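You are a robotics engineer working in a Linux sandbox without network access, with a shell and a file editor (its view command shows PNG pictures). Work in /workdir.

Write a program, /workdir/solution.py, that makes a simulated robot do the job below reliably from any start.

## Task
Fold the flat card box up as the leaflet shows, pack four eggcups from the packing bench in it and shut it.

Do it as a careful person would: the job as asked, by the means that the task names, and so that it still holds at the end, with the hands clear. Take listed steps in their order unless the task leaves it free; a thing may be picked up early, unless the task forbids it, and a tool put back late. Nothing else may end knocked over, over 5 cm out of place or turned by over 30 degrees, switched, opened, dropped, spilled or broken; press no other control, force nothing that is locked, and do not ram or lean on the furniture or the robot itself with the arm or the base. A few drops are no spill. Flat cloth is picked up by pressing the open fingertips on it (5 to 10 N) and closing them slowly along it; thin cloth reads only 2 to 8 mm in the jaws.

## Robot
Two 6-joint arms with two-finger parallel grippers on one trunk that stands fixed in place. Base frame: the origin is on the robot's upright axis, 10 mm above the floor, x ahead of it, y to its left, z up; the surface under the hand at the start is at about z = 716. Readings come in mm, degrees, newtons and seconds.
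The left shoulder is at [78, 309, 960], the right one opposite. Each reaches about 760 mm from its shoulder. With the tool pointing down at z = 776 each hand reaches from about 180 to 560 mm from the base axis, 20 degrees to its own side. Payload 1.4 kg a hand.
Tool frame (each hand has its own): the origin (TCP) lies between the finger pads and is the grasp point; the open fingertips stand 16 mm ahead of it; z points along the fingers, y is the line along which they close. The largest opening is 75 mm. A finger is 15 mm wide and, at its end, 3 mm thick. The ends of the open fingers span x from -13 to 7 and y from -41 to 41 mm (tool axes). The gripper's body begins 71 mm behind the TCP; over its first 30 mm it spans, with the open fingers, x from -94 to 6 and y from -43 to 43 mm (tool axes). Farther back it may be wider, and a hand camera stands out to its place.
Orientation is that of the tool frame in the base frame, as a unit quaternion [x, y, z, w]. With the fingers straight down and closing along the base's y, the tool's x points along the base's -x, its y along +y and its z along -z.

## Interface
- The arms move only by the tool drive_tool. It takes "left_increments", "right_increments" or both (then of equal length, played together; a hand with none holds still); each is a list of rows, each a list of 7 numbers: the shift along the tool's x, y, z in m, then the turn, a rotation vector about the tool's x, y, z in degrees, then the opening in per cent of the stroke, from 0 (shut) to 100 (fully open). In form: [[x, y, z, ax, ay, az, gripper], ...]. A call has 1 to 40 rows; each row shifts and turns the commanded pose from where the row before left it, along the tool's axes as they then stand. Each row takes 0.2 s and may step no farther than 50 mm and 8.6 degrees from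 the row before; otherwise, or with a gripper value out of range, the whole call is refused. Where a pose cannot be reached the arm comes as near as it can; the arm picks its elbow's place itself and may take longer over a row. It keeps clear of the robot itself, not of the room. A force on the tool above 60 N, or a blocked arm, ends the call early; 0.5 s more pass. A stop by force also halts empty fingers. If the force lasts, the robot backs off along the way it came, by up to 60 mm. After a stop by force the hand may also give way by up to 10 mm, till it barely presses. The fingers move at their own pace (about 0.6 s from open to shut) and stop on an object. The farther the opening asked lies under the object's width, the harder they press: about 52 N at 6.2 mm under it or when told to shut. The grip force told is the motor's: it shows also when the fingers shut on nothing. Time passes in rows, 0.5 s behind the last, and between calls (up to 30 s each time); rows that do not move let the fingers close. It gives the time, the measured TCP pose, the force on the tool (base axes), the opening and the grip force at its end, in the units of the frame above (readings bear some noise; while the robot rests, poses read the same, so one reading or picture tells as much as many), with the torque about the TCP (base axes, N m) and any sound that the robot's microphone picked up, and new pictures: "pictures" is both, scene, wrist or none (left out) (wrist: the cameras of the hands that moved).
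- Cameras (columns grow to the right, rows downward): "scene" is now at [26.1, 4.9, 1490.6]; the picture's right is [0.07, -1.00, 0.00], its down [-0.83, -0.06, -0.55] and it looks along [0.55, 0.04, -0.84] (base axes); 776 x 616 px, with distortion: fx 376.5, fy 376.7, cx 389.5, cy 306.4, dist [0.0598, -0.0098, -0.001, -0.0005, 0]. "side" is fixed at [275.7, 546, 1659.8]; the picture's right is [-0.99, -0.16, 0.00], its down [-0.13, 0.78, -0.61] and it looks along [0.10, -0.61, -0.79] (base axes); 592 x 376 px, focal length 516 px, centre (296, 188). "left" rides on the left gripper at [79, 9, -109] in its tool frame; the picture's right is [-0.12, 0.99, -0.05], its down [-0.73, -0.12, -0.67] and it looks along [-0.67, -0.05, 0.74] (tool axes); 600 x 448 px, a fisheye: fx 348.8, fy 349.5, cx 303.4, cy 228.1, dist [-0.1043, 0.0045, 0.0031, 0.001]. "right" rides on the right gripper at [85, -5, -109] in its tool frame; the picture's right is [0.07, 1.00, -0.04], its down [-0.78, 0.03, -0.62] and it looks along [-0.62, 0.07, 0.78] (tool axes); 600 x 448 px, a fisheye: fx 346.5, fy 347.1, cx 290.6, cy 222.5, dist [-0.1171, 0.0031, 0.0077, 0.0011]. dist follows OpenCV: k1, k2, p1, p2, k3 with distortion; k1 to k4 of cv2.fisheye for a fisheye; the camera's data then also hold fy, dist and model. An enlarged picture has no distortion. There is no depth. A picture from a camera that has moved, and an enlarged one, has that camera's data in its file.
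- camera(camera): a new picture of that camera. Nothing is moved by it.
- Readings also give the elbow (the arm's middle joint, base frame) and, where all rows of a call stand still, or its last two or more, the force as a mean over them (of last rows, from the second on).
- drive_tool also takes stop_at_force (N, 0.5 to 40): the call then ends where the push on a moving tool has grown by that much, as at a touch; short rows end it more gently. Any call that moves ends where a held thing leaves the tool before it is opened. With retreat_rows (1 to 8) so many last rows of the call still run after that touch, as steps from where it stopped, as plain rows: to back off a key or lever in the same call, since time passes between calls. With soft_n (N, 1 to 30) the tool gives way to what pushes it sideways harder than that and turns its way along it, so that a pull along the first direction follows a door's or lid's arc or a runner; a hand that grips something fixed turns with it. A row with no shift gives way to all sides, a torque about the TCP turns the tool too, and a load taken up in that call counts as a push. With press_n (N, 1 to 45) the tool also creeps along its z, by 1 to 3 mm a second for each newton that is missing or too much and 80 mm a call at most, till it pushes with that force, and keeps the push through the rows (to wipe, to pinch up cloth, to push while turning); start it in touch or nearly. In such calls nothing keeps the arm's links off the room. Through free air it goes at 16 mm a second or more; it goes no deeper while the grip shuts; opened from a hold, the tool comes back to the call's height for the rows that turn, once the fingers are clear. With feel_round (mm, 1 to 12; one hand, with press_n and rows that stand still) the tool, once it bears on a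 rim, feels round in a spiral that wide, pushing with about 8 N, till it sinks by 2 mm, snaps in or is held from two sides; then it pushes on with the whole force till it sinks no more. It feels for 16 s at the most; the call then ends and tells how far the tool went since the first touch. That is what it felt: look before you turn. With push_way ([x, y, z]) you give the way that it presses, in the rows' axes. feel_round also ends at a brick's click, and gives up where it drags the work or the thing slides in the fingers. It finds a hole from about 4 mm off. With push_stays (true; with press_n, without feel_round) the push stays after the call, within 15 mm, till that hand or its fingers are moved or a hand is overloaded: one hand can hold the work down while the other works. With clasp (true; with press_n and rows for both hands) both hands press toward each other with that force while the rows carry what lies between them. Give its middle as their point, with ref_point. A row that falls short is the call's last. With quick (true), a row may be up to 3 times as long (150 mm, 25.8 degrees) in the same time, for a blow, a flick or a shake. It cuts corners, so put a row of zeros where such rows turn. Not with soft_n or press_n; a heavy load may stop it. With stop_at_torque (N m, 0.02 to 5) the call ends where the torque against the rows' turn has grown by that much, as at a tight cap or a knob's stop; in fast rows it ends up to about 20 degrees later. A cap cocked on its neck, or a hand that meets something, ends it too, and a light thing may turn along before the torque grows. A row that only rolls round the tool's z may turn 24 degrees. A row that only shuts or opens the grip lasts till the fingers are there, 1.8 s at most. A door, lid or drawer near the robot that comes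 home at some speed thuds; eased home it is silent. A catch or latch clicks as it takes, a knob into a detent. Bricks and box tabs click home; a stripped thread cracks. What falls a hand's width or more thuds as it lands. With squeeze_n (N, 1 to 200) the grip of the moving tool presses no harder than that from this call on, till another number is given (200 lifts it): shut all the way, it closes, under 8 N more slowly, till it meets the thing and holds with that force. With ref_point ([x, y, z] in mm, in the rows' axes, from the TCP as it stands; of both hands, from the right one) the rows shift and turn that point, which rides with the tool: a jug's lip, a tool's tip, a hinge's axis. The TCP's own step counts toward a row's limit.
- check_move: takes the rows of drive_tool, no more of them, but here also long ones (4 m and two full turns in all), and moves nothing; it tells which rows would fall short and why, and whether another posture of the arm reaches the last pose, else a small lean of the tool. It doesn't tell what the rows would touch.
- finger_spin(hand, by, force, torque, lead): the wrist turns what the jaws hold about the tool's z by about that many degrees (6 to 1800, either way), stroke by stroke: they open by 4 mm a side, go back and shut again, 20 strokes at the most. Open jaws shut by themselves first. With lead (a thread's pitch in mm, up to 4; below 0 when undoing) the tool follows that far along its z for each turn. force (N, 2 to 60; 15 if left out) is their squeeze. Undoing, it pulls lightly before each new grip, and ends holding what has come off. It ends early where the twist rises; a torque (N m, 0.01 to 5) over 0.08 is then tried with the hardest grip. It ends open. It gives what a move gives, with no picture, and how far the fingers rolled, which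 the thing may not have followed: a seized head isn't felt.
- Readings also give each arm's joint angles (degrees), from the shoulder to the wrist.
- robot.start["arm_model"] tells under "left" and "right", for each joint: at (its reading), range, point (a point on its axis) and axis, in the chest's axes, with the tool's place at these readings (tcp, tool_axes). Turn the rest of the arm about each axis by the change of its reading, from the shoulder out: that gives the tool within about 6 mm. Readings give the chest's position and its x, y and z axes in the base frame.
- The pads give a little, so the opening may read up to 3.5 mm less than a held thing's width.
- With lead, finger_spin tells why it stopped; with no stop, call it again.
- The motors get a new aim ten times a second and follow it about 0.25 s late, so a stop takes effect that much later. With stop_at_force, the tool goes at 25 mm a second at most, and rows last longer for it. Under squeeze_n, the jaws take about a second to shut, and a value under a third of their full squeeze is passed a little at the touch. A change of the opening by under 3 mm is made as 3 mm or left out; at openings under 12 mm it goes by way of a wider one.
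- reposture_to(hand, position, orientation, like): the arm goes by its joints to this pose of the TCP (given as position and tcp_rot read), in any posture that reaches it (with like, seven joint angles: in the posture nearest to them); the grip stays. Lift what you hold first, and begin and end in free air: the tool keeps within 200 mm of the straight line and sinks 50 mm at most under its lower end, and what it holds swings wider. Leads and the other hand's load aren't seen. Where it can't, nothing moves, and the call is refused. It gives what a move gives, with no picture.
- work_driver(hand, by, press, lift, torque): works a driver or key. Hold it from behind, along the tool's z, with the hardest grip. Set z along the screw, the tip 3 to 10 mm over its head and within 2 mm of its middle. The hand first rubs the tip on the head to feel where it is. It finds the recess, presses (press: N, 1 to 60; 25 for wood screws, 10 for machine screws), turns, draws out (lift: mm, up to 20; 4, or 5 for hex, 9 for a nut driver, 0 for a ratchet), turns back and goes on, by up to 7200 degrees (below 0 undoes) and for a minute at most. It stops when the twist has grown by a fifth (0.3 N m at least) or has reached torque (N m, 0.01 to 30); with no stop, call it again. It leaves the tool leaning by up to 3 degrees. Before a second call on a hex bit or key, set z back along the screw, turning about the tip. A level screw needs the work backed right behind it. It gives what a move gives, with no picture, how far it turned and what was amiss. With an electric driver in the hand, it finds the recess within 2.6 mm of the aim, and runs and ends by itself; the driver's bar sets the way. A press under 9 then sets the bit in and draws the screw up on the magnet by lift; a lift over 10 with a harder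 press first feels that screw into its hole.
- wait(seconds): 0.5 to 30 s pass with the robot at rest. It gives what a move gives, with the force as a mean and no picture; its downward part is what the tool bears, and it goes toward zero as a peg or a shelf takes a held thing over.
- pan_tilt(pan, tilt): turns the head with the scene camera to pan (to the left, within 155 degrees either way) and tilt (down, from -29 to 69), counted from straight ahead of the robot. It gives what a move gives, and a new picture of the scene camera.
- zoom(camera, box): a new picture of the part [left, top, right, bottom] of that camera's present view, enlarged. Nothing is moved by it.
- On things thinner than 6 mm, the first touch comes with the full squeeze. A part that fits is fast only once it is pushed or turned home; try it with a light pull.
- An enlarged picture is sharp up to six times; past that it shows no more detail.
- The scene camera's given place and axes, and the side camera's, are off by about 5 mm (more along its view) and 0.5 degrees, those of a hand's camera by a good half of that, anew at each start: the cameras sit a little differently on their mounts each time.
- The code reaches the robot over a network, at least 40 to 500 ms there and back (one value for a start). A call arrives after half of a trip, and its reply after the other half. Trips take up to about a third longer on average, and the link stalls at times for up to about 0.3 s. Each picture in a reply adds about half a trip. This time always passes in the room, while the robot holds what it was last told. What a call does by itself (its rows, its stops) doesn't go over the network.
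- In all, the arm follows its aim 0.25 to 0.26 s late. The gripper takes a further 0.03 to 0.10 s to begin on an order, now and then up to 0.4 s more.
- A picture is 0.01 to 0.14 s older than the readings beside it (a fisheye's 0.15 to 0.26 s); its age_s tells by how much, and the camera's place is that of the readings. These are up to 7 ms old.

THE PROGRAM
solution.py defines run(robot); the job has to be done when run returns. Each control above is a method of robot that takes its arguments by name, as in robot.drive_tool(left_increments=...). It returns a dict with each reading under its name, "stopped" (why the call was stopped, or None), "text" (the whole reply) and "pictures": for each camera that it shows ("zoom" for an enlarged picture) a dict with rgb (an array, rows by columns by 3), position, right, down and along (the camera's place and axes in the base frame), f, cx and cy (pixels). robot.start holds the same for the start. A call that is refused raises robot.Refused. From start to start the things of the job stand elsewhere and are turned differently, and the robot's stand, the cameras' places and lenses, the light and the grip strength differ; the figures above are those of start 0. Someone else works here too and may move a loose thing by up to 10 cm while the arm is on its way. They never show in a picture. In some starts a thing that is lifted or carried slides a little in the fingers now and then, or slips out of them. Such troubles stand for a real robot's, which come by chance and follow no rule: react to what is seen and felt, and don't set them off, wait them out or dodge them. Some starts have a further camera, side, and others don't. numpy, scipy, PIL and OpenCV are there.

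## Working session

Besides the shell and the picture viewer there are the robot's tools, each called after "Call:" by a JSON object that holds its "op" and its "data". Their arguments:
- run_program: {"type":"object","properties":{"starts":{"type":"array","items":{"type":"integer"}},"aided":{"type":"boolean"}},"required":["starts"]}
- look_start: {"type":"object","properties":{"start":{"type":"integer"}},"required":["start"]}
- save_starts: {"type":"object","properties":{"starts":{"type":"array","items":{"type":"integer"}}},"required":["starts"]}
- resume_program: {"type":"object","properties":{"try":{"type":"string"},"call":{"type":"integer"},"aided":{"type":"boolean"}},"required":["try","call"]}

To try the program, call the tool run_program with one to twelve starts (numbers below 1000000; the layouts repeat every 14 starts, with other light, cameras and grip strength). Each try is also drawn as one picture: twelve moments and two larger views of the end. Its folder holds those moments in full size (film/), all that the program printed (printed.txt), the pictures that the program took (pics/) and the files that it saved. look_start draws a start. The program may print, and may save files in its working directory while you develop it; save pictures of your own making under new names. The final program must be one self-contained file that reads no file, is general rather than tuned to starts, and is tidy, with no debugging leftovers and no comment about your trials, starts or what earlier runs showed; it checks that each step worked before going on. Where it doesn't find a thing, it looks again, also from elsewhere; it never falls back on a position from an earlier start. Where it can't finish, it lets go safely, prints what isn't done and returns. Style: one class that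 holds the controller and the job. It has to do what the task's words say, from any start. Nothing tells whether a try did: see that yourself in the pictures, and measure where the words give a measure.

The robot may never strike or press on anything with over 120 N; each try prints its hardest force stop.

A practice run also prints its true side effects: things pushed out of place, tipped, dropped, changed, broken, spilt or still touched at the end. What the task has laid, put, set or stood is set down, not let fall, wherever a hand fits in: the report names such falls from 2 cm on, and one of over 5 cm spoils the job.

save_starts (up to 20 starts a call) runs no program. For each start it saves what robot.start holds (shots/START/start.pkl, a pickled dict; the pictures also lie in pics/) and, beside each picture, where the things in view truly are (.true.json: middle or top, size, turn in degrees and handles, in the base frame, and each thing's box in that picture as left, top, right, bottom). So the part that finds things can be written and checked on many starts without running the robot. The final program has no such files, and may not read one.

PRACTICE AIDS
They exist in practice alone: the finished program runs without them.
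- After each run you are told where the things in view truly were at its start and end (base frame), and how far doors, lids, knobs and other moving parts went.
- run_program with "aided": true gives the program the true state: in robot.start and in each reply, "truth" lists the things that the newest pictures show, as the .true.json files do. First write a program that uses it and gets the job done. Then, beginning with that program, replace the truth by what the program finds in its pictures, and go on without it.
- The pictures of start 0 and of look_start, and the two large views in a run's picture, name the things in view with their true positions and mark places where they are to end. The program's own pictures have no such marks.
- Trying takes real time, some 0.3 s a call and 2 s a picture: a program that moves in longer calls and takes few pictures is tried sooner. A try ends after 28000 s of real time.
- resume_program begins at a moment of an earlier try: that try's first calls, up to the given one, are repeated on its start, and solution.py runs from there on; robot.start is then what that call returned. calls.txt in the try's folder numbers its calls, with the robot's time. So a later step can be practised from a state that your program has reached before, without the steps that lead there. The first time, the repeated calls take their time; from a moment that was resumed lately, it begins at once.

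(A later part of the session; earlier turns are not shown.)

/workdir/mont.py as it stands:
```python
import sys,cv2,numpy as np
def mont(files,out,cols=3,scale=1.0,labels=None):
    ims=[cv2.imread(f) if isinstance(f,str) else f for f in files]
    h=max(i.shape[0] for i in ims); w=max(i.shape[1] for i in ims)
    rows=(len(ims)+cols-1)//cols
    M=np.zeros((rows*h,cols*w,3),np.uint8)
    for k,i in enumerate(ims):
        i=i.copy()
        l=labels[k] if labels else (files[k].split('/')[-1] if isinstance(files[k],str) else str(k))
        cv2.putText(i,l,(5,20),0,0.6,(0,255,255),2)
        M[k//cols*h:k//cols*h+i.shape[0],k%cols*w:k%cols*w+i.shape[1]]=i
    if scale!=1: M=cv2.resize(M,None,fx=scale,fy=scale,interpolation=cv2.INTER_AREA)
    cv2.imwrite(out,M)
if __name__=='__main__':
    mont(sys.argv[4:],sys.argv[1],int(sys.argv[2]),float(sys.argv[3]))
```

View /workdir/tmp/a.png

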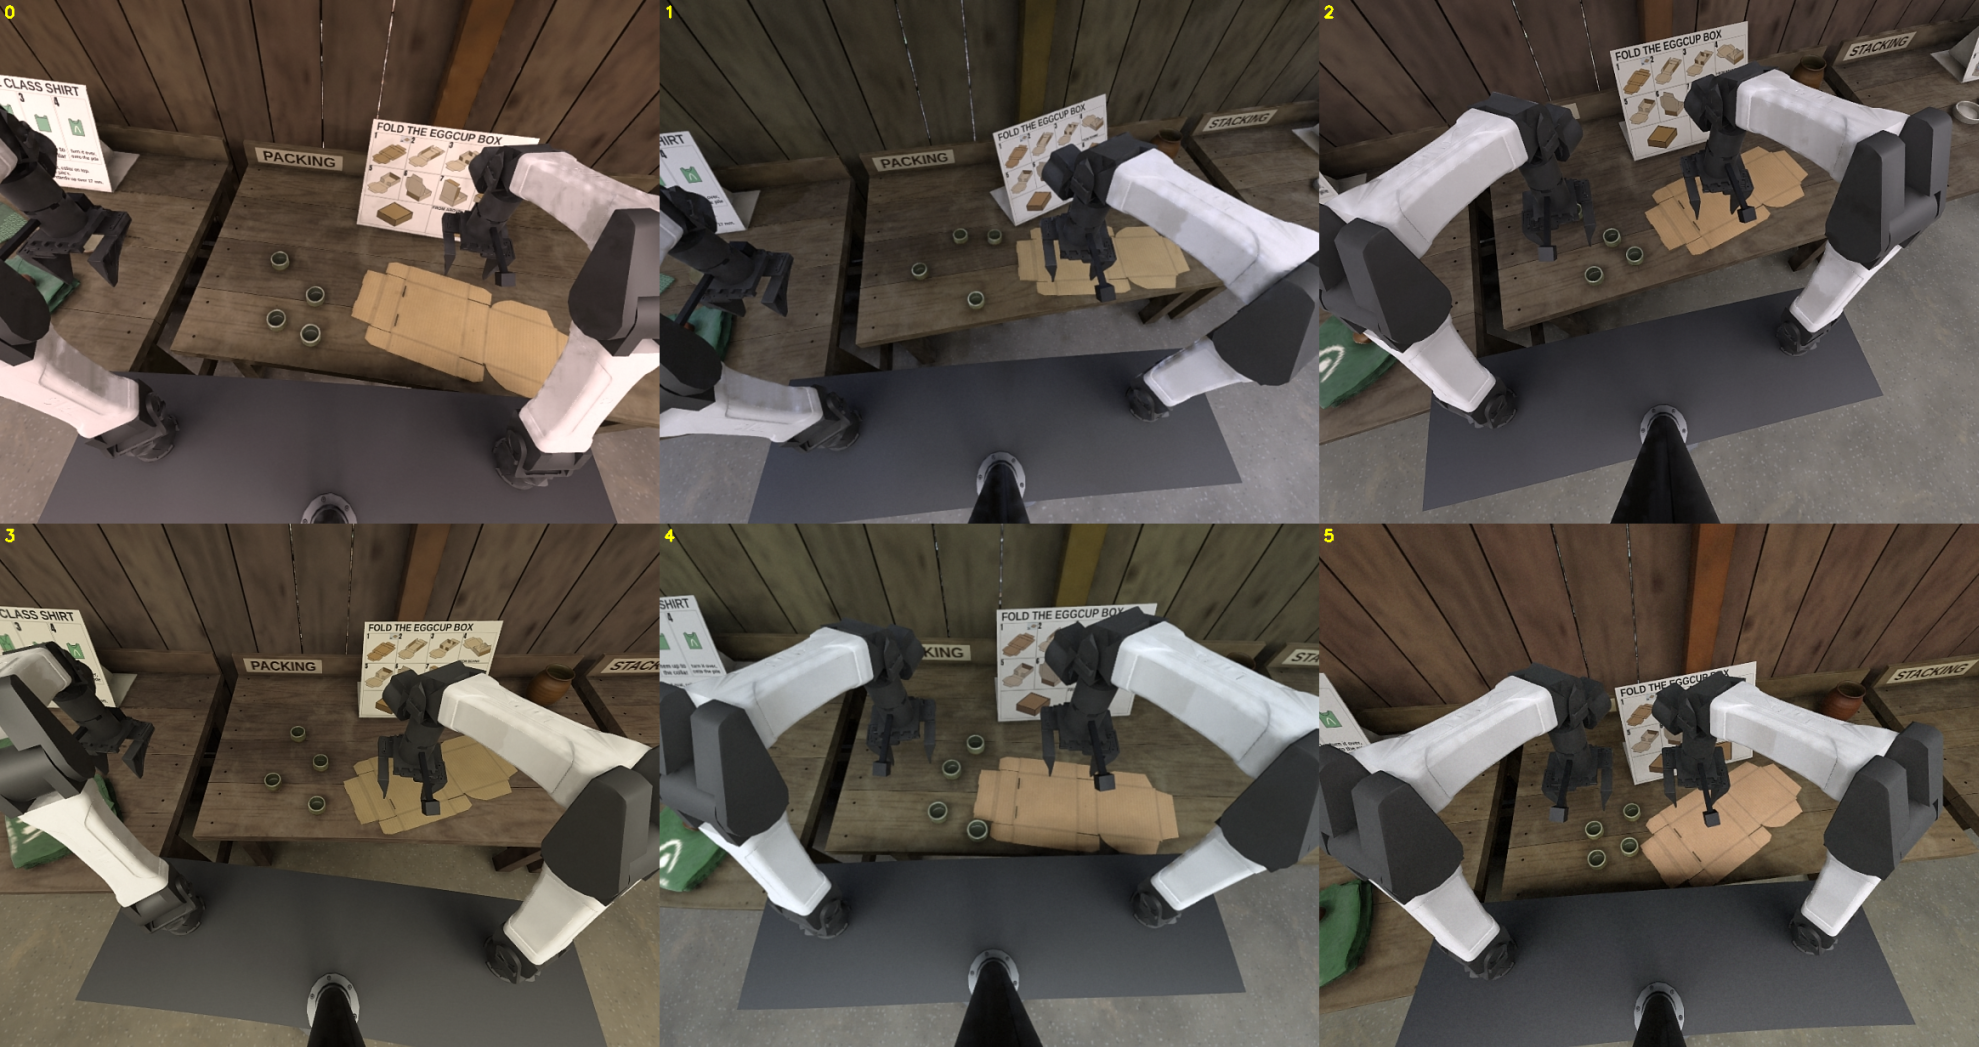

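View /workdir/tmp/b.png

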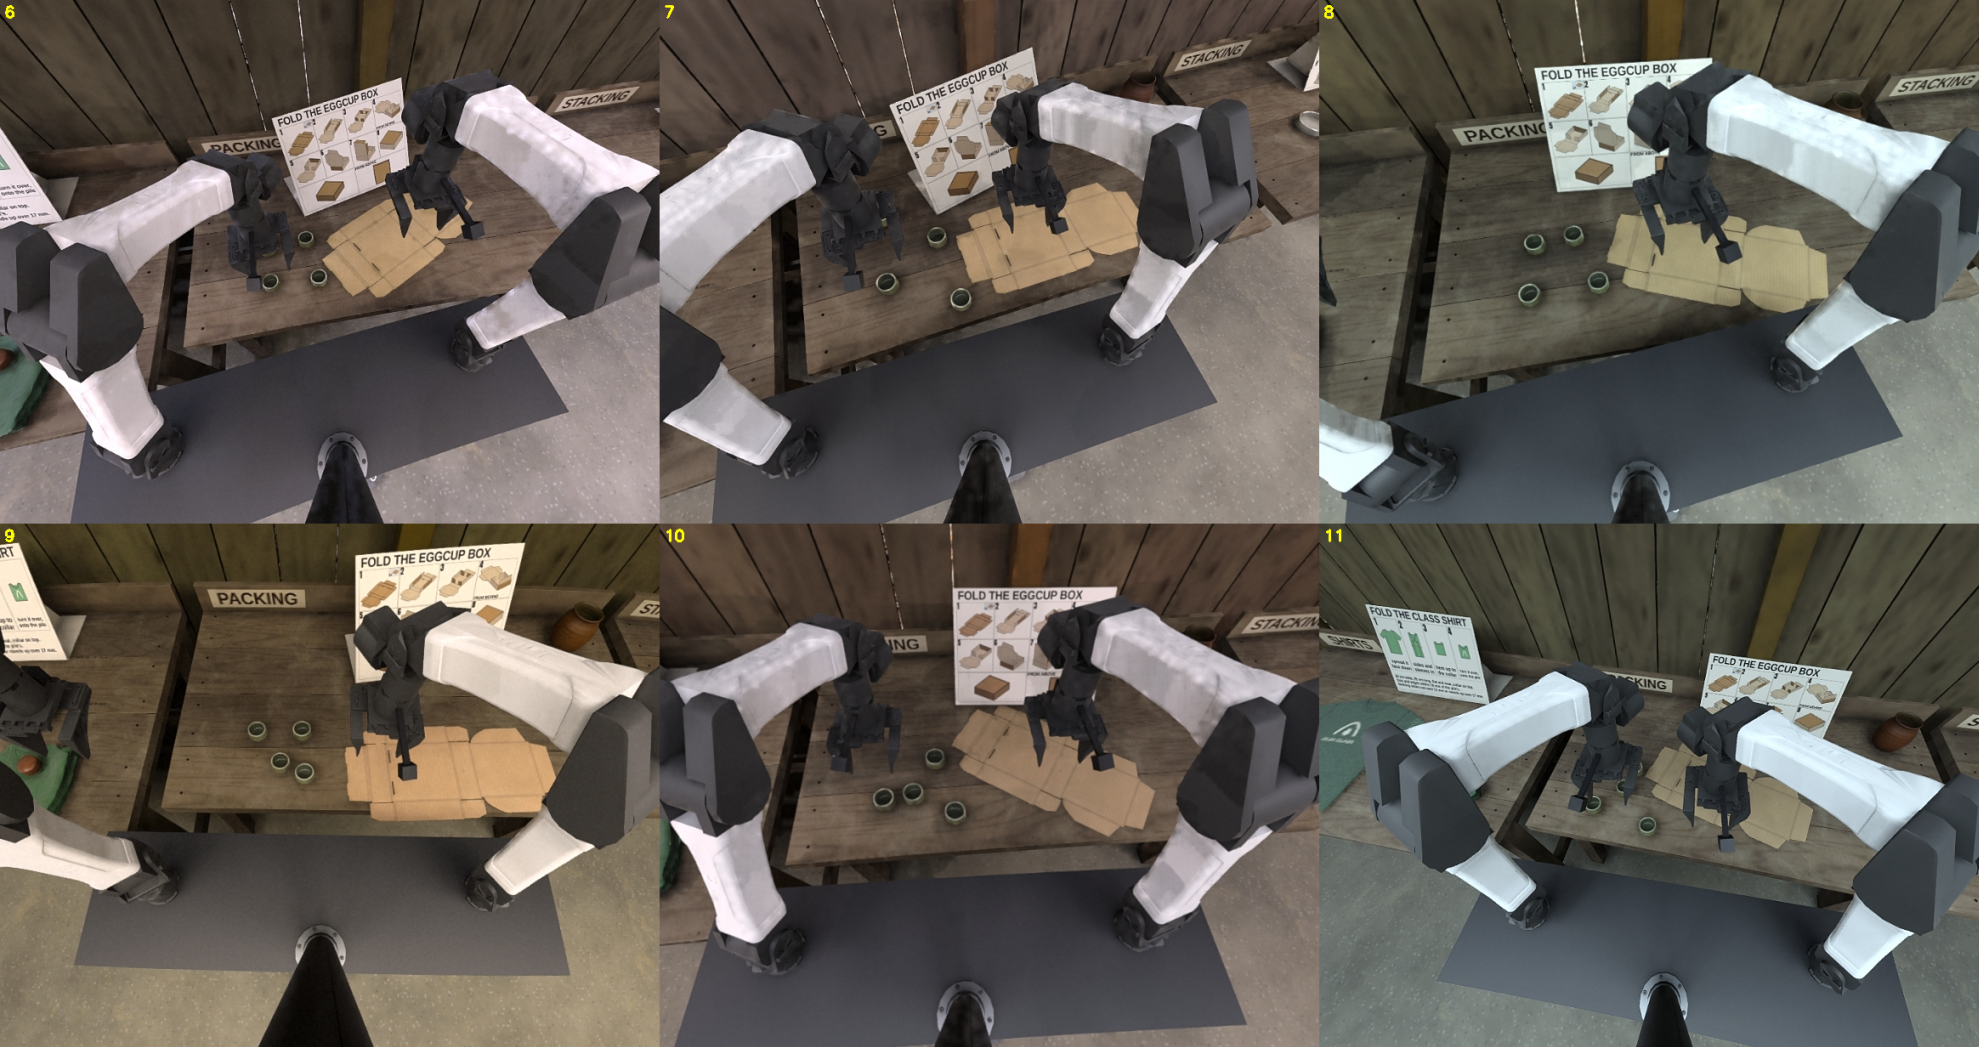

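View /workdir/tmp/c.png

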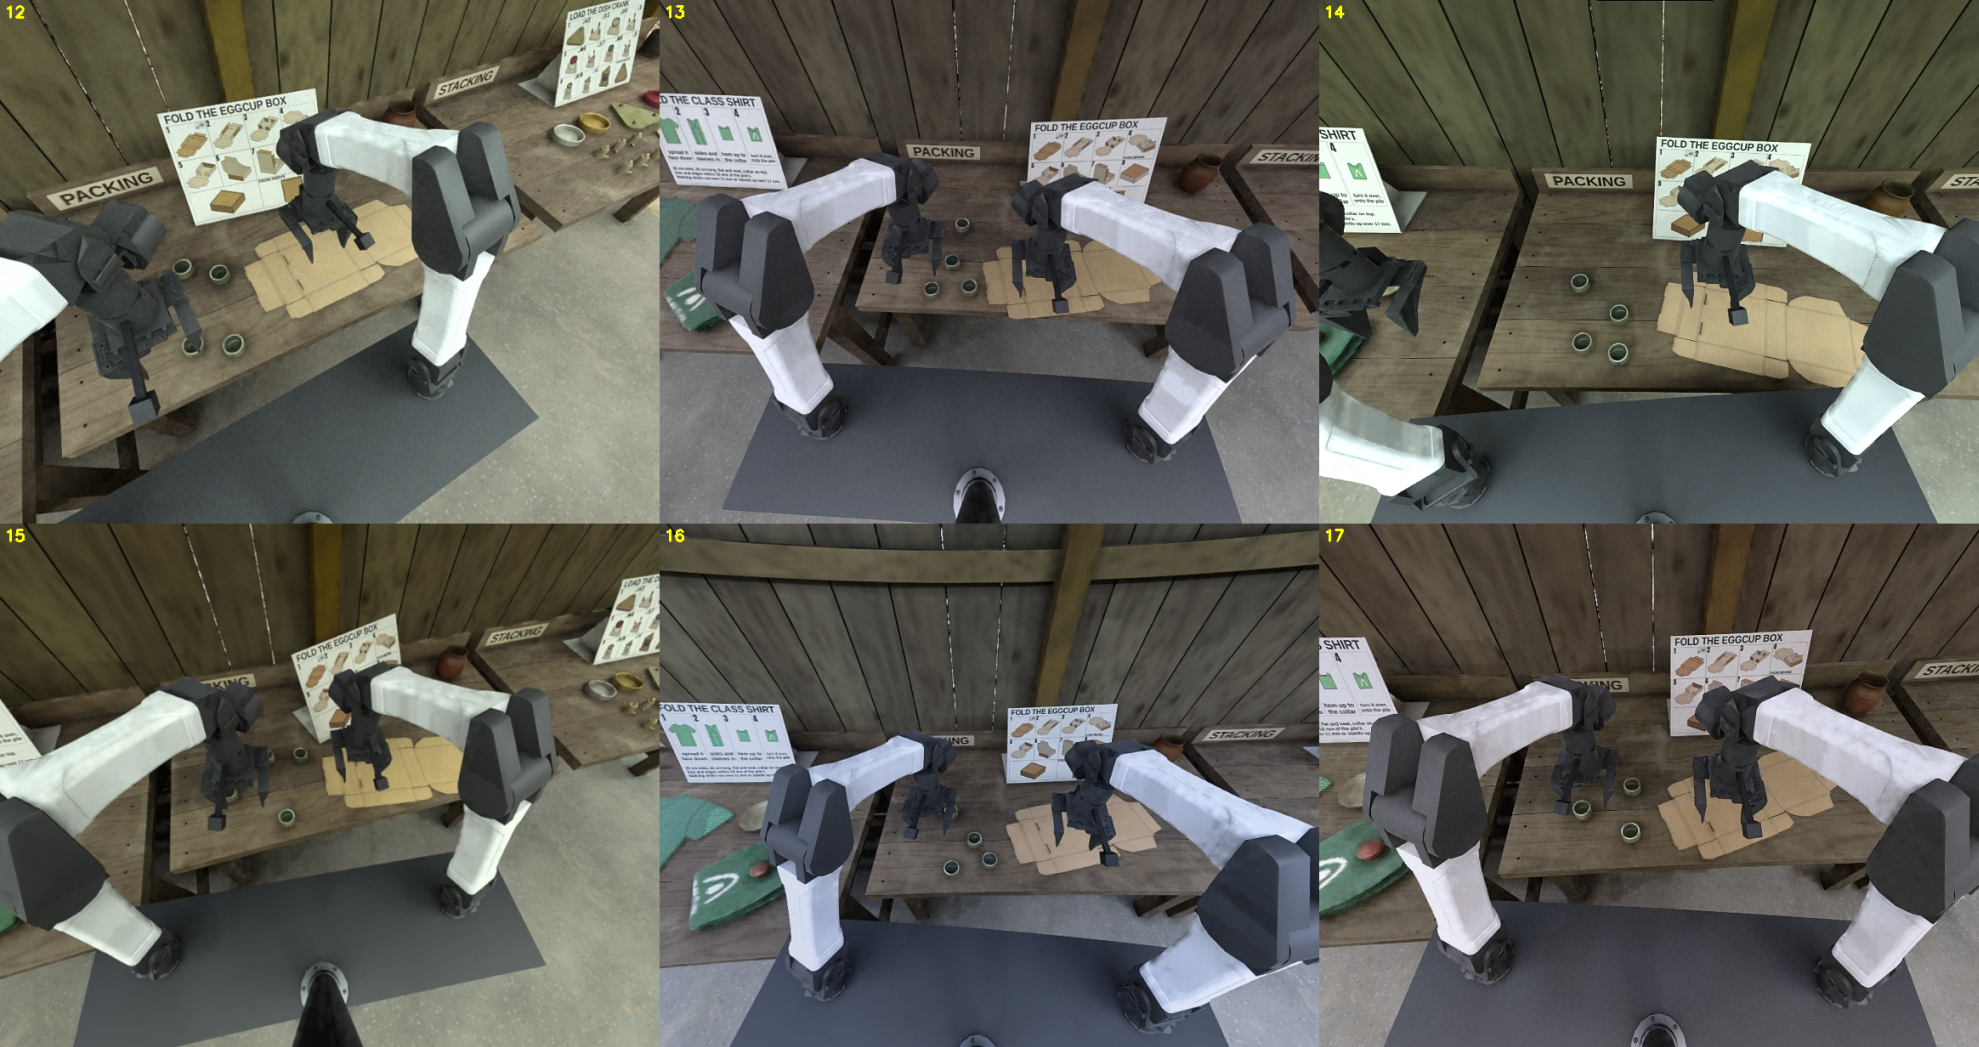

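```bash
cd /workdir; python3 -c "
import json,glob,pickle
for i in range(20):
    T={}
    eg=[]
    for f in glob.glob(f'shots/{i}/pics/*.true.json'):
        for t in json.load(open(f))['things']:
            if t['name']=='eggcup':
                if t['centre'][:2] not in eg: eg.append(t['centre'][:2]); es=t['size']
            else: T[t['name']]=t
    b=T['flat card box']
    s=pickle.load(open(f'shots/{i}/start.pkl','rb'))
    print(i,b['centre'],b['size'],b['yaw'],T.get('flat card box inside',{}).get('size'),es,[[int(a) for a in e] for e in eg],s['pictures']['scene']['f'],s['pictures']['scene']['position'],s['chest position'][2])
    if i in (2,5): 
        for k,v in T.items(): print('    ',v)
"
cat > solution.py <<'E'
import numpy as np, cv2
from scipy.spatial.transform import Rotation as Rot
def run(robot):
    s=robot.start
    r=robot.reposture_to(hand='right',position=[150,-600,1050],orientation=[0,1,0,0])
    print(r['text'])
    r=robot.reposture_to(hand='left',position=[200,550,1050],orientation=[0,1,0,0])
    r=robot.pan_tilt(pan=-22,tilt=50)
    p=r['pictures']['scene']
    print({k:v for k,v in p.items() if k!='rgb'})
    for t in r['truth']: print(t)
    for box in ([270,170,510,340],[280,190,400,280],[380,190,500,280],[280,240,400,330],[380,240,500,330],[260,300,600,540]):
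        z=robot.zoom(camera='scene',box=box)
        print({k:v for k,v in z['pictures']['zoom'].items() if k!='rgb'},z['pictures']['zoom']['rgb'].shape)
E
```

```text
0 [380.0, -240.0, 717.0] [163.0, 173.0, 3.0] 163.0 [136.0, 136.0] [48.0, 48.0, 34.0] [[298, 67], [331, 156], [510, 174], [404, 65]] 376.5 [  26.1    4.9 1490.6] 960.0
1 [502.0, -292.0, 727.0] [163.0, 173.0, 3.0] 178.0 [136.0, 136.0] [46.0, 46.0, 33.0] [[479, 212], [606, 88], [367, 42], [595, -27]] 328.6 [  23.6   -5.3 1487.9] 960.0
2 [516.0, -275.0, 723.0] [163.0, 173.0, 3.0] -163.0 [136.0, 136.0] [48.0, 48.0, 34.0] [[452, 43], [344, 107], [565, 139], [380, -12]] 342.2 [  13.   -12.6 1479.2] 960.1
     {'name': 'flat card box', 'centre': [516.0, -275.0, 723.0], 'size': [163.0, 173.0, 3.0], 'yaw': -163.0, 'tilt': 0, 'foot_top_z': [721.0, 724.0], 'box': [53, 170, 159, 278]}
     {'name': 'flat card box inside', 'top': [516.0, -276.0, 724.0], 'size': [136.0, 136.0], 'yaw': -163.0}
     {'name': 'flat card box right front ear', 'centre': [380.0, -199.0, 723.0], 'handles': [[377.0, -176.0, 723.0]], 'moves': 'turns', 'axis': [0.95, 0.3, 0.0], 'pivot': [388.0, -227.0, 723.0], 'now': -0.0, 'shut_open': [90.0, 0.0], 'box': [78, 134, 122, 177]}
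     {'name': 'flat card box right side', 'centre': [413.0, -307.0, 723.0], 'moves': 'turns', 'axis': [-0.3, 0.95, 0.0], 'pivot': [438.0, -299.0, 723.0], 'now': -0.0, 'shut_open': [90.0, 0.0], 'box': [36, 148, 100, 215]}
     {'name': 'flat card box front wall', 'centre': [482.0, -168.0, 723.0], 'moves': 'turns', 'axis': [0.95, 0.3, 0.0], 'pivot': [490.0, -192.0, 723.0], 'now': -0.0, 'shut_open': [90.0, 0.0], 'box': [96, 154, 180, 252]}
     {'name': 'flat card box wall top', 'centre': [474.0, -140.0, 723.0], 'moves': 'turns', 'axis': [0.95, 0.3, 0.0], 'pivot': [475.0, -143.0, 723.0], 'now': -0.0, 'shut_open': [90.0, 0.0], 'box': [116, 154, 182, 239]}
     {'name': 'flat card box inner wall', 'centre': [465.0, -113.0, 723.0], 'handles': [[460.0, -96.0, 723.0]], 'moves': 'turns', 'axis': [0.95, 0.3, 0.0], 'pivot': [473.0, -137.0, 723.0], 'now': -0.0, 'shut_open': [90.0, 0.0], 'box': [119, 141, 202, 237]}
     {'name': 'flat card box right back ear', 'centre': [447.0, -413.0, 723.0], 'handles': [[457.0, -433.0, 723.0]], 'moves': 'turns', 'axis': [-0.95, -0.3, 0.0], 'pivot': [438.0, -386.0, 723.0], 'now': 0.0, 'shut_open': [90.0, 0.0], 'box': [30, 194, 52, 224]}
     {'name': 'flat card box left front ear', 'centre': [584.0, -135.0, 723.0], 'handles': [[568.0, -117.0, 723.0]], 'moves': 'turns', 'axis': [0.95, 0.3, 0.0], 'pivot': [594.0, -163.0, 723.0], 'now': -0.0, 'shut_open': [90.0, 0.0], 'box': [159, 246, 172, 257]}
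     {'name': 'flat card box back wall', 'centre': [549.0, -382.0, 723.0], 'moves': 'turns', 'axis': [-0.95, -0.3, 0.0], 'pivot': [541.0, -357.0, 723.0], 'now': -0.0, 'shut_open': [90.0, 0.0], 'box': [42, 213, 103, 281]}
     {'name': 'flat card box left side', 'centre': [618.0, -243.0, 723.0], 'moves': 'turns', 'axis': [0.3, -0.95, 0.0], 'pivot': [593.0, -250.0, 723.0], 'now': -0.0, 'shut_open': [90.0, 0.0], 'box': [103, 249, 164, 294]}
     {'name': 'flat card box left back ear', 'centre': [651.0, -350.0, 723.0], 'handles': [[648.0, -374.0, 723.0]], 'moves': 'turns', 'axis': [-0.95, -0.3, 0.0], 'pivot': [643.0, -322.0, 723.0], 'now': 0.0, 'shut_open': [90.0, 0.0], 'box': [90, 274, 119, 295]}
3 [494.0, -183.0, 720.0] [163.0, 173.0, 3.0] -155.0 [136.0, 136.0] [50.0, 50.0, 35.0] [[443, 238], [379, 94], [639, 196], [530, 103]] 331.2 [  24.1    7.8 1488.7] 960.0
4 [351.0, -161.0, 718.0] [163.0, 173.0, 3.0] 171.0 [136.0, 136.0] [51.0, 51.0, 36.0] [[532, 34], [316, 134], [448, 103], [262, 31]] 350.8 [  17.5   -1.6 1481.9] 960.0
5 [358.0, -174.0, 717.0] [163.0, 173.0, 3.0] -148.0 [136.0, 136.0] [49.0, 49.0, 35.0] [[311, 59], [422, 51], [281, 148], [370, 160]] 329.1 [  22.8   -4.8 1487. ] 960.2
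     {'name': 'flat card box', 'centre': [358.0, -174.0, 717.0], 'size': [163.0, 173.0, 3.0], 'yaw': -148.0, 'tilt': 0, 'foot_top_z': [715.0, 718.0], 'box': [39, 108, 162, 262]}
     {'name': 'flat card box inside', 'top': [359.0, -175.0, 718.0], 'size': [136.0, 136.0], 'yaw': -148.0}
     {'name': 'flat card box front wall', 'centre': [299.0, -78.0, 717.0], 'moves': 'turns', 'axis': [0.85, 0.53, 0.0], 'pivot': [312.0, -100.0, 717.0], 'now': -0.0, 'shut_open': [90.0, 0.0], 'box': [68, 78, 185, 202]}
     {'name': 'flat card box wall top', 'centre': [284.0, -53.0, 717.0], 'moves': 'turns', 'axis': [0.85, 0.53, 0.0], 'pivot': [286.0, -57.0, 717.0], 'now': -0.0, 'shut_open': [90.0, 0.0], 'box': [84, 79, 185, 180]}
     {'name': 'flat card box inner wall', 'centre': [269.0, -29.0, 717.0], 'handles': [[260.0, -15.0, 717.0]], 'moves': 'turns', 'axis': [0.85, 0.53, 0.0], 'pivot': [282.0, -51.0, 717.0], 'now': -0.0, 'shut_open': [90.0, 0.0], 'box': [85, 52, 205, 178]}
     {'name': 'flat card box left front ear', 'centre': [390.0, -22.0, 717.0], 'handles': [[369.0, -8.0, 717.0]], 'moves': 'turns', 'axis': [0.85, 0.53, 0.0], 'pivot': [406.0, -46.0, 717.0], 'now': -0.0, 'shut_open': [90.0, 0.0], 'box': [152, 171, 198, 221]}
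     {'name': 'flat card box right front ear', 'centre': [208.0, -134.0, 717.0], 'handles': [[200.0, -113.0, 717.0]], 'moves': 'turns', 'axis': [0.85, 0.53, 0.0], 'pivot': [223.0, -159.0, 717.0], 'now': -0.0, 'shut_open': [90.0, 0.0], 'box': [53, 73, 102, 133]}
     {'name': 'flat card box left side', 'centre': [449.0, -117.0, 717.0], 'moves': 'turns', 'axis': [0.53, -0.85, 0.0], 'pivot': [427.0, -131.0, 717.0], 'now': -0.0, 'shut_open': [90.0, 0.0], 'box': [103, 198, 177, 280]}
     {'name': 'flat card box right side', 'centre': [267.0, -230.0, 717.0], 'moves': 'turns', 'axis': [-0.53, 0.85, 0.0], 'pivot': [289.0, -216.0, 717.0], 'now': 0.0, 'shut_open': [90.0, 0.0], 'box': [23, 100, 83, 204]}
     {'name': 'flat card box back wall', 'centre': [417.0, -269.0, 717.0], 'moves': 'turns', 'axis': [-0.85, -0.53, 0.0], 'pivot': [404.0, -247.0, 717.0], 'now': -0.0, 'shut_open': [90.0, 0.0], 'box': [34, 197, 102, 275]}
     {'name': 'flat card box left back ear', 'centre': [508.0, -212.0, 717.0], 'handles': [[511.0, -236.0, 717.0]], 'moves': 'turns', 'axis': [-0.85, -0.53, 0.0], 'pivot': [493.0, -188.0, 717.0], 'now': 0.0, 'shut_open': [90.0, 0.0], 'box': [92, 261, 124, 290]}
     {'name': 'flat card box right back ear', 'centre': [326.0, -325.0, 717.0], 'handles': [[341.0, -341.0, 717.0]], 'moves': 'turns', 'axis': [-0.85, -0.53, 0.0], 'pivot': [310.0, -301.0, 717.0], 'now': 0.0, 'shut_open': [90.0, 0.0], 'box': [19, 182, 41, 222]}
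6 [439.0, -276.0, 720.0] [163.0, 173.0, 3.0] -158.0 [136.0, 136.0] [46.0, 46.0, 33.0] [[508, -35], [390, 91], [507, 83], [368, -44]] 334.8 [  19.4  -18.3 1486. ] 959.9
7 [410.0, -264.0, 732.0] [163.0, 173.0, 3.0] -178.0 [136.0, 136.0] [50.0, 50.0, 35.0] [[476, -15], [283, -34], [377, 135], [589, 118]] 360.2 [  15.7  -18.3 1482.7] 960.1
8 [409.0, -245.0, 728.0] [163.0, 173.0, 3.0] 153.0 [136.0, 136.0] [47.0, 47.0, 33.0] [[378, 153], [514, 126], [514, 28], [370, -7]] 399.5 [  18.3  -17.4 1484.7] 960.0
9 [366.0, -256.0, 732.0] [163.0, 173.0, 3.0] -177.0 [136.0, 136.0] [47.0, 47.0, 33.0] [[470, 59], [374, 110], [466, 178], [345, 48]] 368.5 [1.1200e+01 8.0000e-01 1.4769e+03] 960.1
10 [518.0, -193.0, 729.0] [163.0, 173.0, 3.0] 147.0 [136.0, 136.0] [51.0, 51.0, 36.0] [[341, 7], [386, 183], [398, 111], [501, 56]] 380.0 [  21.7   -3.4 1485.8] 959.9
11 [537.0, -54.0, 730.0] [163.0, 173.0, 3.0] 161.0 [136.0, 136.0] [51.0, 51.0, 36.0] [[539, 188], [382, 289], [337, 107], [458, 208]] 309.0 [  23.7   11.  1488.6] 959.9
12 [460.0, -295.0, 736.0] [163.0, 173.0, 3.0] 179.0 [136.0, 136.0] [48.0, 48.0, 34.0] [[596, 43], [533, -37], [334, -1], [378, 80]] 375.8 [  17.3  -33.7 1490. ] 960.0
13 [487.0, -184.0, 732.0] [163.0, 173.0, 3.0] -170.0 [136.0, 136.0] [46.0, 46.0, 33.0] [[511, 118], [407, 168], [422, 57], [669, 100]] 324.1 [  26.1    4.1 1490.5] 960.0
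14 [380.0, -240.0, 717.0] [163.0, 173.0, 3.0] 163.0 [136.0, 136.0] [48.0, 48.0, 34.0] [[298, 67], [331, 156], [510, 174], [404, 65]] 368.4 [  28.3   -4.9 1493.1] 959.9
15 [502.0, -292.0, 727.0] [163.0, 173.0, 3.0] 178.0 [136.0, 136.0] [46.0, 46.0, 33.0] [[479, 212], [606, 88], [367, 42], [595, -27]] 315.1 [  22.   -11.6 1487.1] 959.9
16 [516.0, -275.0, 723.0] [163.0, 173.0, 3.0] -163.0 [136.0, 136.0] [48.0, 48.0, 34.0] [[452, 43], [344, 107], [565, 139], [380, -12]] 289.0 [  33.2    5.  1499.5] 960.1
17 [494.0, -183.0, 720.0] [163.0, 173.0, 3.0] -155.0 [136.0, 136.0] [50.0, 50.0, 35.0] [[444, 238], [379, 94], [639, 196], [530, 103]] 354.5 [  25.7    4.4 1490.1] 960.1
18 [351.0, -161.0, 718.0] [163.0, 173.0, 3.0] 171.0 [136.0, 136.0] [51.0, 51.0, 36.0] [[532, 34], [316, 134], [448, 103], [262, 31]] 366.2 [  15.6  -14.6 1481.8] 960.0
19 [358.0, -174.0, 717.0] [163.0, 173.0, 3.0] -148.0 [136.0, 136.0] [49.0, 49.0, 35.0] [[311, 59], [422, 51], [281, 148], [370, 160]] 333.0 [1.4300e+01 9.0000e-01 1.4792e+03] 959.9
```

Call:
{"op": "run_program", "data": {"starts": [0], "aided": true}}

```text
start 0: the program crashed; ended at 0 s after 1 calls; force stops 0; side effects: none; picture: runs/002_start0/film.png
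truly, at the start (base frame, mm): flat card box middle [380.0, -240.0, 717.0], turned 163.0 degrees; eggcup middle [298.0, 67.0, 732.0], turned -6.0 degrees; flat card box inside top [379.0, -241.0, 718.0], turned 163.0 degrees; eggcup middle [331.0, 156.0, 732.0], turned 34.0 degrees; eggcup middle [510.0, 174.0, 732.0], turned -155.0 degrees; eggcup middle [404.0, 65.0, 732.0], turned 135.0 degrees; flat card box back wall middle [347.0, -347.0, 717.0], turned to -0.0 degrees (shut 90.0, open 0.0); flat card box left side middle [482.0, -271.0, 717.0], turned to -0.0 degrees (shut 90.0, open 0.0); flat card box right side middle [277.0, -208.0, 717.0], turned to -0.0 degrees (shut 90.0, open 0.0); flat card box front wall middle [412.0, -132.0, 717.0], turned to -0.0 degrees (shut 90.0, open 0.0); flat card box left back ear middle [449.0, -378.0, 717.0], turned to 0.0 degrees (shut 90.0, open 0.0); flat card box right back ear middle [245.0, -315.0, 717.0], turned to 0.0 degrees (shut 90.0, open 0.0); flat card box wall top middle [421.0, -105.0, 717.0], turned to -0.0 degrees (shut 90.0, open 0.0); flat card box left front ear middle [515.0, -163.0, 717.0], turned to -0.0 degrees (shut 90.0, open 0.0); flat card box right front ear middle [310.0, -101.0, 717.0], turned to -0.0 degrees (shut 90.0, open 0.0); flat card box inner wall middle [429.0, -77.0, 717.0], turned to -0.0 degrees (shut 90.0, open 0.0)
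truly, at the end (base frame, mm): flat card box middle [380.0, -240.0, 717.0], turned 163.0 degrees; eggcup middle [298.0, 67.0, 732.0], turned -6.0 degrees; flat card box inside top [379.0, -241.0, 718.0], turned 163.0 degrees; eggcup middle [331.0, 156.0, 732.0], turned 34.0 degrees; eggcup middle [510.0, 174.0, 732.0], turned -155.0 degrees; eggcup middle [404.0, 65.0, 732.0], turned 135.0 degrees; flat card box back wall middle [347.0, -347.0, 717.0], turned to -0.0 degrees (shut 90.0, open 0.0); flat card box left side middle [482.0, -271.0, 717.0], turned to -0.0 degrees (shut 90.0, open 0.0); flat card box right side middle [277.0, -208.0, 717.0], turned to -0.0 degrees (shut 90.0, open 0.0); flat card box front wall middle [412.0, -132.0, 717.0], turned to -0.0 degrees (shut 90.0, open 0.0); flat card box left back ear middle [449.0, -378.0, 717.0], turned to 0.0 degrees (shut 90.0, open 0.0); flat card box right back ear middle [245.0, -315.0, 717.0], turned to 0.0 degrees (shut 90.0, open 0.0); flat card box wall top middle [421.0, -105.0, 717.0], turned to -0.0 degrees (shut 90.0, open 0.0); flat card box left front ear middle [515.0, -163.0, 717.0], turned to -0.0 degrees (shut 90.0, open 0.0); flat card box right front ear middle [310.0, -101.0, 717.0], turned to -0.0 degrees (shut 90.0, open 0.0); flat card box inner wall middle [429.0, -77.0, 717.0], turned to -0.0 degrees (shut 90.0, open 0.0)
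truly, parts that move: flat card box back wall turns from 90 (shut) to 0 (open) degrees: -0 at the start, -0 to -0 on the way, -0 at the end; flat card box left side turns from 90 (shut) to 0 (open) degrees: -0 at the start, -0 to -0 on the way, -0 at the end; flat card box right side turns from 90 (shut) to 0 (open) degrees: -0 at the start, -0 to -0 on the way, -0 at the end; flat card box front wall turns from 90 (shut) to 0 (open) degrees: -0 at the start, -0 to -0 on the way, -0 at the end; flat card box left back ear turns from 90 (shut) to 0 (open) degrees: 0 at the start, 0 to 0 on the way, 0 at the end; flat card box right back ear turns from 90 (shut) to 0 (open) degrees: 0 at the start, 0 to 0 on the way, 0 at the end; flat card box wall top turns from 90 (shut) to 0 (open) degrees: -0 at the start, -0 to -0 on the way, -0 at the end; flat card box left front ear turns from 90 (shut) to 0 (open) degrees: -0 at the start, -0 to -0 on the way, -0 at the end
Traceback (most recent call last):
  File "solution.py", line 5, in run
    r=robot.reposture_to(hand='right',position=[150,-600,1050],orientation=[0,1,0,0])
Refused: it found no way there; nothing moved
```

```bash
cd /workdir; cat > solution.py <<'E'
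import numpy as np, cv2
from scipy.spatial.transform import Rotation as Rot
def rows(p0,R0,p1,R1,n,g=100):
    out=[];dR=(R0.inv()*R1).as_rotvec()
    for i in range(n):
        R=R0*Rot.from_rotvec(dR*i/n)
        out.append(list(R.inv().apply((np.array(p1)-p0)/n/1000))+list(np.degrees(dR/n))+[g])
    return out
def run(robot):
    s=robot.start
    D=Rot.from_quat([0,1,0,0])
    r=robot.drive_tool(right_increments=rows(s['right_position'],Rot.from_quat(s['right_tcp_rot']),[60,-600,1000],Rot.from_euler('z',-90,degrees=True)*D,20),
      left_increments=rows(s['left_position'],Rot.from_quat(s['left_tcp_rot']),[200,500,1000],Rot.from_euler('z',45,degrees=True)*D,20))
    print(r['text'])
    r=robot.pan_tilt(pan=-22,tilt=50)
    p=r['pictures']['scene']
    print({k:v for k,v in p.items() if k!='rgb'})
    for t in r['truth']: print(t)
    for box in ([230,170,490,360],[260,190,380,280],[360,190,480,280],[260,250,380,340],[360,250,480,340],[260,300,640,600]):
        z=robot.zoom(camera='scene',box=box)
        print({k:v for k,v in z['pictures']['zoom'].items() if k!='rgb'},z['pictures']['zoom']['rgb'].shape)
E
```

```text
(no output)
```

Call:
{"op": "run_program", "data": {"starts": [0], "aided": true}}

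```text
start 0: the program ran to its end; ended at 9 s after 8 calls; force stops 0; side effects: none; picture: runs/003_start0/film.png
truly, at the start (base frame, mm): flat card box middle [380.0, -240.0, 717.0], turned 163.0 degrees; eggcup middle [298.0, 67.0, 732.0], turned -6.0 degrees; flat card box inside top [379.0, -241.0, 718.0], turned 163.0 degrees; eggcup middle [331.0, 156.0, 732.0], turned 34.0 degrees; eggcup middle [510.0, 174.0, 732.0], turned -155.0 degrees; eggcup middle [404.0, 65.0, 732.0], turned 135.0 degrees; flat card box back wall middle [347.0, -347.0, 717.0], turned to -0.0 degrees (shut 90.0, open 0.0); flat card box left side middle [482.0, -271.0, 717.0], turned to -0.0 degrees (shut 90.0, open 0.0); flat card box right side middle [277.0, -208.0, 717.0], turned to -0.0 degrees (shut 90.0, open 0.0); flat card box front wall middle [412.0, -132.0, 717.0], turned to -0.0 degrees (shut 90.0, open 0.0); flat card box left back ear middle [449.0, -378.0, 717.0], turned to 0.0 degrees (shut 90.0, open 0.0); flat card box right back ear middle [245.0, -315.0, 717.0], turned to 0.0 degrees (shut 90.0, open 0.0); flat card box wall top middle [421.0, -105.0, 717.0], turned to -0.0 degrees (shut 90.0, open 0.0); flat card box left front ear middle [515.0, -163.0, 717.0], turned to -0.0 degrees (shut 90.0, open 0.0); flat card box right front ear middle [310.0, -101.0, 717.0], turned to -0.0 degrees (shut 90.0, open 0.0); flat card box inner wall middle [429.0, -77.0, 717.0], turned to -0.0 degrees (shut 90.0, open 0.0)
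truly, at the end (base frame, mm): flat card box middle [380.0, -240.0, 717.0], turned 163.0 degrees; eggcup middle [298.0, 67.0, 732.0], turned -6.0 degrees; flat card box inside top [379.0, -241.0, 718.0], turned 163.0 degrees; eggcup middle [331.0, 156.0, 732.0], turned 34.0 degrees; eggcup middle [510.0, 174.0, 732.0], turned -155.0 degrees; eggcup middle [404.0, 65.0, 732.0], turned 135.0 degrees; flat card box lid flap middle [286.0, -547.0, 717.0], turned to 0.0 degrees (shut 90.0, open 0.0); flat card box right lid wing middle [222.0, -424.0, 717.0], turned to 0.0 degrees (shut 90.0, open 0.0); flat card box lid middle [315.0, -449.0, 717.0], turned to 0.0 degrees (shut 90.0, open 0.0); paperweight middle [386.0, 797.0, 761.0], turned -19.0 degrees; flat card box right back ear middle [245.0, -315.0, 717.0], turned to 0.0 degrees (shut 90.0, open 0.0); folded green t-shirt middle [346.0, 827.0, 745.0]
truly, parts that move: flat card box back wall turns from 90 (shut) to 0 (open) degrees: -0 at the start, -0 to -0 on the way, -0 at the end; flat card box left side turns from 90 (shut) to 0 (open) degrees: -0 at the start, -0 to -0 on the way, -0 at the end; flat card box right side turns from 90 (shut) to 0 (open) degrees: -0 at the start, -0 to -0 on the way, -0 at the end; flat card box front wall turns from 90 (shut) to 0 (open) degrees: -0 at the start, -0 to -0 on the way, -0 at the end; flat card box left back ear turns from 90 (shut) to 0 (open) degrees: 0 at the start, 0 to 0 on the way, 0 at the end; flat card box right back ear turns from 90 (shut) to 0 (open) degrees: 0 at the start, 0 to 0 on the way, 0 at the end; flat card box wall top turns from 90 (shut) to 0 (open) degrees: -0 at the start, -0 to -0 on the way, -0 at the end; flat card box left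 front ear turns from 90 (shut) to 0 (open) degrees: -0 at the start, -0 to -0 on the way, -0 at the end
.0], 'now': 0.0, 'shut_open': [90.0, 0.0]}
{'name': 'flat card box right lid wing', 'centre': [222.0, -424.0, 717.0], 'handles': [[204.0, -431.0, 717.0]], 'moves': 'turns', 'axis': [0.29, 0.96, 0.0], 'pivot': [242.0, -427.0, 717.0], 'now': 0.0, 'shut_open': [90.0, 0.0]}
{'name': 'flat card box lid', 'centre': [315.0, -449.0, 717.0], 'moves': 'turns', 'axis': [-0.96, 0.29, 0.0], 'pivot': [339.0, -371.0, 717.0], 'now': 0.0, 'shut_open': [90.0, 0.0]}
{'name': 'paperweight', 'centre': [386.0, 797.0, 761.0], 'size': [45.0, 45.0, 28.0], 'yaw': -19.0, 'tilt': 5, 'foot_top_z': [745.0, 777.0]}
{'name': 'flat card box right back ear', 'centre': [245.0, -315.0, 717.0], 'handles': [[242.0, -338.0, 717.0]], 'moves': 'turns', 'axis': [-0.96, 0.29, 0.0], 'pivot': [252.0, -288.0, 717.0], 'now': 0.0, 'shut_open': [90.0, 0.0]}
{'name': 'folded green t-shirt', 'centre': [346.0, 827.0, 745.0], 'corners': [[281.0, 946.0, 755.0], [226.0, 765.0, 755.0], [410.0, 705.0, 736.0], [488.0, 874.0, 749.0]], 'top_z': 756.0}
{'position': array([  27.4,  -29.7, 1499.3]), 'right': array([-0.3758, -0.9267,  0.    ]), 'down': array([-0.7105,  0.2882, -0.642 ]), 'along': array([ 0.5949, -0.2413, -0.7667]), 'f': 1133.8, 'cx': 474.6, 'cy': 430.5, 'age_s': 0.024} (616, 776, 3)
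{'position': array([  27.4,  -29.7, 1499.3]), 'right': array([-0.3758, -0.9267,  0.    ]), 'down': array([-0.7105,  0.2882, -0.642 ]), 'along': array([ 0.5949, -0.2413, -0.7667]), 'f': 2455.0, 'cx': 837.5, 'cy': 769.6, 'age_s': 0.052} (616, 776, 3)
{'position': array([  27.4,  -29.7, 1499.3]), 'right': array([-0.3758, -0.9267,  0.    ]), 'down': array([-0.7105,  0.2882, -0.642 ]), 'along': array([ 0.5949, -0.2413, -0.7667]), 'f': 2442.1, 'cx': 190.9, 'cy': 767.7, 'age_s': 0.046} (616, 776, 3)
{'position': array([  27.4,  -29.7, 1499.3]), 'right': array([-0.3758, -0.9267,  0.    ]), 'down': array([-0.7105,  0.2882, -0.642 ]), 'along': array([ 0.5949, -0.2413, -0.7667]), 'f': 2453.4, 'cx': 837.5, 'cy': 381.6, 'age_s': 0.051} (616, 776, 3)
{'position': array([  27.4,  -29.7, 1499.3]), 'right': array([-0.3758, -0.9267,  0.    ]), 'down': array([-0.7105,  0.2882, -0.642 ]), 'along': array([ 0.5949, -0.2413, -0.7667]), 'f': 2440.5, 'cx': 191.3, 'cy': 381.5, 'age_s': 0.026} (616, 776, 3)
{'position': array([  27.4,  -29.7, 1499.3]), 'right': array([-0.3758, -0.9267,  0.    ]), 'down': array([-0.7105,  0.2882, -0.642 ]), 'along': array([ 0.5949, -0.2413, -0.7667]), 'f': 782.3, 'cx': 266.9, 'cy': 18.3, 'age_s': 0.027} (616, 776, 3)
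```

```bash
cd /workdir; ls runs/003_start0 runs/003_start0/*/; cat runs/003_start0/calls.txt | cut -c1-200; head -c 2500 runs/003_start0/printed.txt; python3 mont.py tmp/a.png 2 1 $(ls runs/003_start0/pics/*.png | grep -v 000_ | sed -n '1p;2p;7p')
```

```text
runs/003_start0:
calls.txt
film
film.png
pics
printed.txt
solution.py

runs/003_start0/film/:
00_0s.png
01_0s.png
02_0s.png
03_6s.png
04_6s.png
05_6s.png
06_6s.png
07_6s.png
08_6s.png
09_9s.png
10_9s.png
11_9s.png

runs/003_start0/pics/:
000_left.json
000_left.png
000_right.json
000_right.png
000_scene.json
000_scene.png
000_side.json
000_side.png
002_scene.json
002_scene.png
003_zoom.json
003_zoom.png
004_zoom.json
004_zoom.png
005_zoom.json
005_zoom.png
006_zoom.json
006_zoom.png
007_zoom.json
007_zoom.png
008_zoom.json
008_zoom.png
1 4.7 s drive_tool
2 6.2 s pan_tilt
3 6.6 s zoom
4 7.0 s zoom
5 7.3 s zoom
6 7.7 s zoom
7 8.0 s zoom
8 8.4 s zoom
t: 4.7
left_position: [200.2, 500.7, 999.6]
left_tcp_rot: [-0.376, 0.926, -0.001, -0.002]
left_contact_force: [2.5, 2.2, 1.6]
left_wrist_torque: [0.03, 0.06, 0.0]
left_opening: 74.9
left_grasp_force: 0.2
left_joint angles: [-53.4, 3.9, 0.0, 96.2, 80.3, 90.1, -9.2]
left_elbow: [83.0, 330.2, 1223.0]
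right_position: [61.0, -599.8, 999.3]
right_tcp_rot: [0.705, 0.71, -0.002, 0.004]
right_contact_force: [1.0, -0.5, -0.9]
right_wrist_torque: [-0.03, 0.0, 0.05]
right_opening: 74.9
right_grasp_force: 0.0
right_joint angles: [-89.9, 15.5, 0.0, 82.5, 81.5, 89.9, -0.2]
right_elbow: [60.1, -391.0, 1213.9]
left joints allow a turn about the tool's z of: [110.0, -130.0]
right joints allow a turn about the tool's z of: [120.0, -120.0]
chest position: [-0.2, -0.1, 960.0]
chest axes: [[1.0, 0.0, 0.0], [0.0, 1.0, 0.0], [0.0, 0.0, 1.0]]
head pan, tilt: [3.9, 56.7]
{'position': array([  27.4,  -29.7, 1499.3]), 'right': array([-0.3757, -0.9267,  0.    ]), 'down': array([-0.7106,  0.2881, -0.642 ]), 'along': array([ 0.5949, -0.2412, -0.7667]), 'f': 376.5, 'cx': 389.5, 'cy': 306.4, 'fy': 376.7, 'dist': array([ 0.0598, -0.0098, -0.001 , -0.0005,  0.    ]), 'model': 'radial', 'age_s': 0.039}
{'name': 'flat card box', 'centre': [380.0, -240.0, 717.0], 'size': [163.0, 173.0, 3.0], 'yaw': 163.0, 'tilt': 0, 'foot_top_z': [715.0, 718.0]}
{'name': 'eggcup', 'centre': [298.0, 67.0, 732.0], 'size': [48.0, 48.0, 34.0], 'yaw': -6.0, 'tilt': 0, 'foot_top_z': [715.0, 749.0]}
{'name': 'flat card box inside', 'top': [379.0, -241.0, 718.0], 'size': [136.0, 136.0], 'yaw': 163.0}
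{'name': 'eggcup', 'centre': [331.0, 156.0, 732.0], 'size': [48.0, 48.0, 34.0], 'yaw': 34.0, 'tilt': 0, 'foot_top_z': [715.0, 749.0]}
{'name': 'eggcup', 'centre': [510.0, 174.0, 732.0], 'size': [48.0, 48.0, 34.0], 'yaw': -155.0, 'tilt': 0, 'foot_top_z': [715.0, 749.0]}
{'name': 'eggcup', 'centre': [404.0, 65.0, 732.0], 'size': [48.0, 48.0, 34.0], 'yaw': 135.0, 'tilt': 0, 'foot_top_z': [715.0, 749.0]}
{'name': 'flat card box lid flap', 'centre': [286.0, -547.0, 717.0], 'handles': [[282.0, -561.0, 717.0]], 'moves': 'turns', 'axis': [-0.96, 0.29, 0.0], 'pivot': [292.0, -527.0, 717.0], 'now': 0.0, 'shut_open': [90.0, 0.0]}
{'name': 'flat card box right lid wing', 'centre': [222.0, -424.0, 717.0], 'handles': [[204.0, -431.0, 717.0]], 'moves': 'turns', 'axis': [0.29, 0.96, 0.0], 'pivot': [242.0, -427.0, 717.0], 'now': 0.0, 'shut_open': [90.0, 0.0]}
{'name': 'flat card box lid', 'centre': [315.0, -449.0, 717.0], 'moves': 'turns'
```

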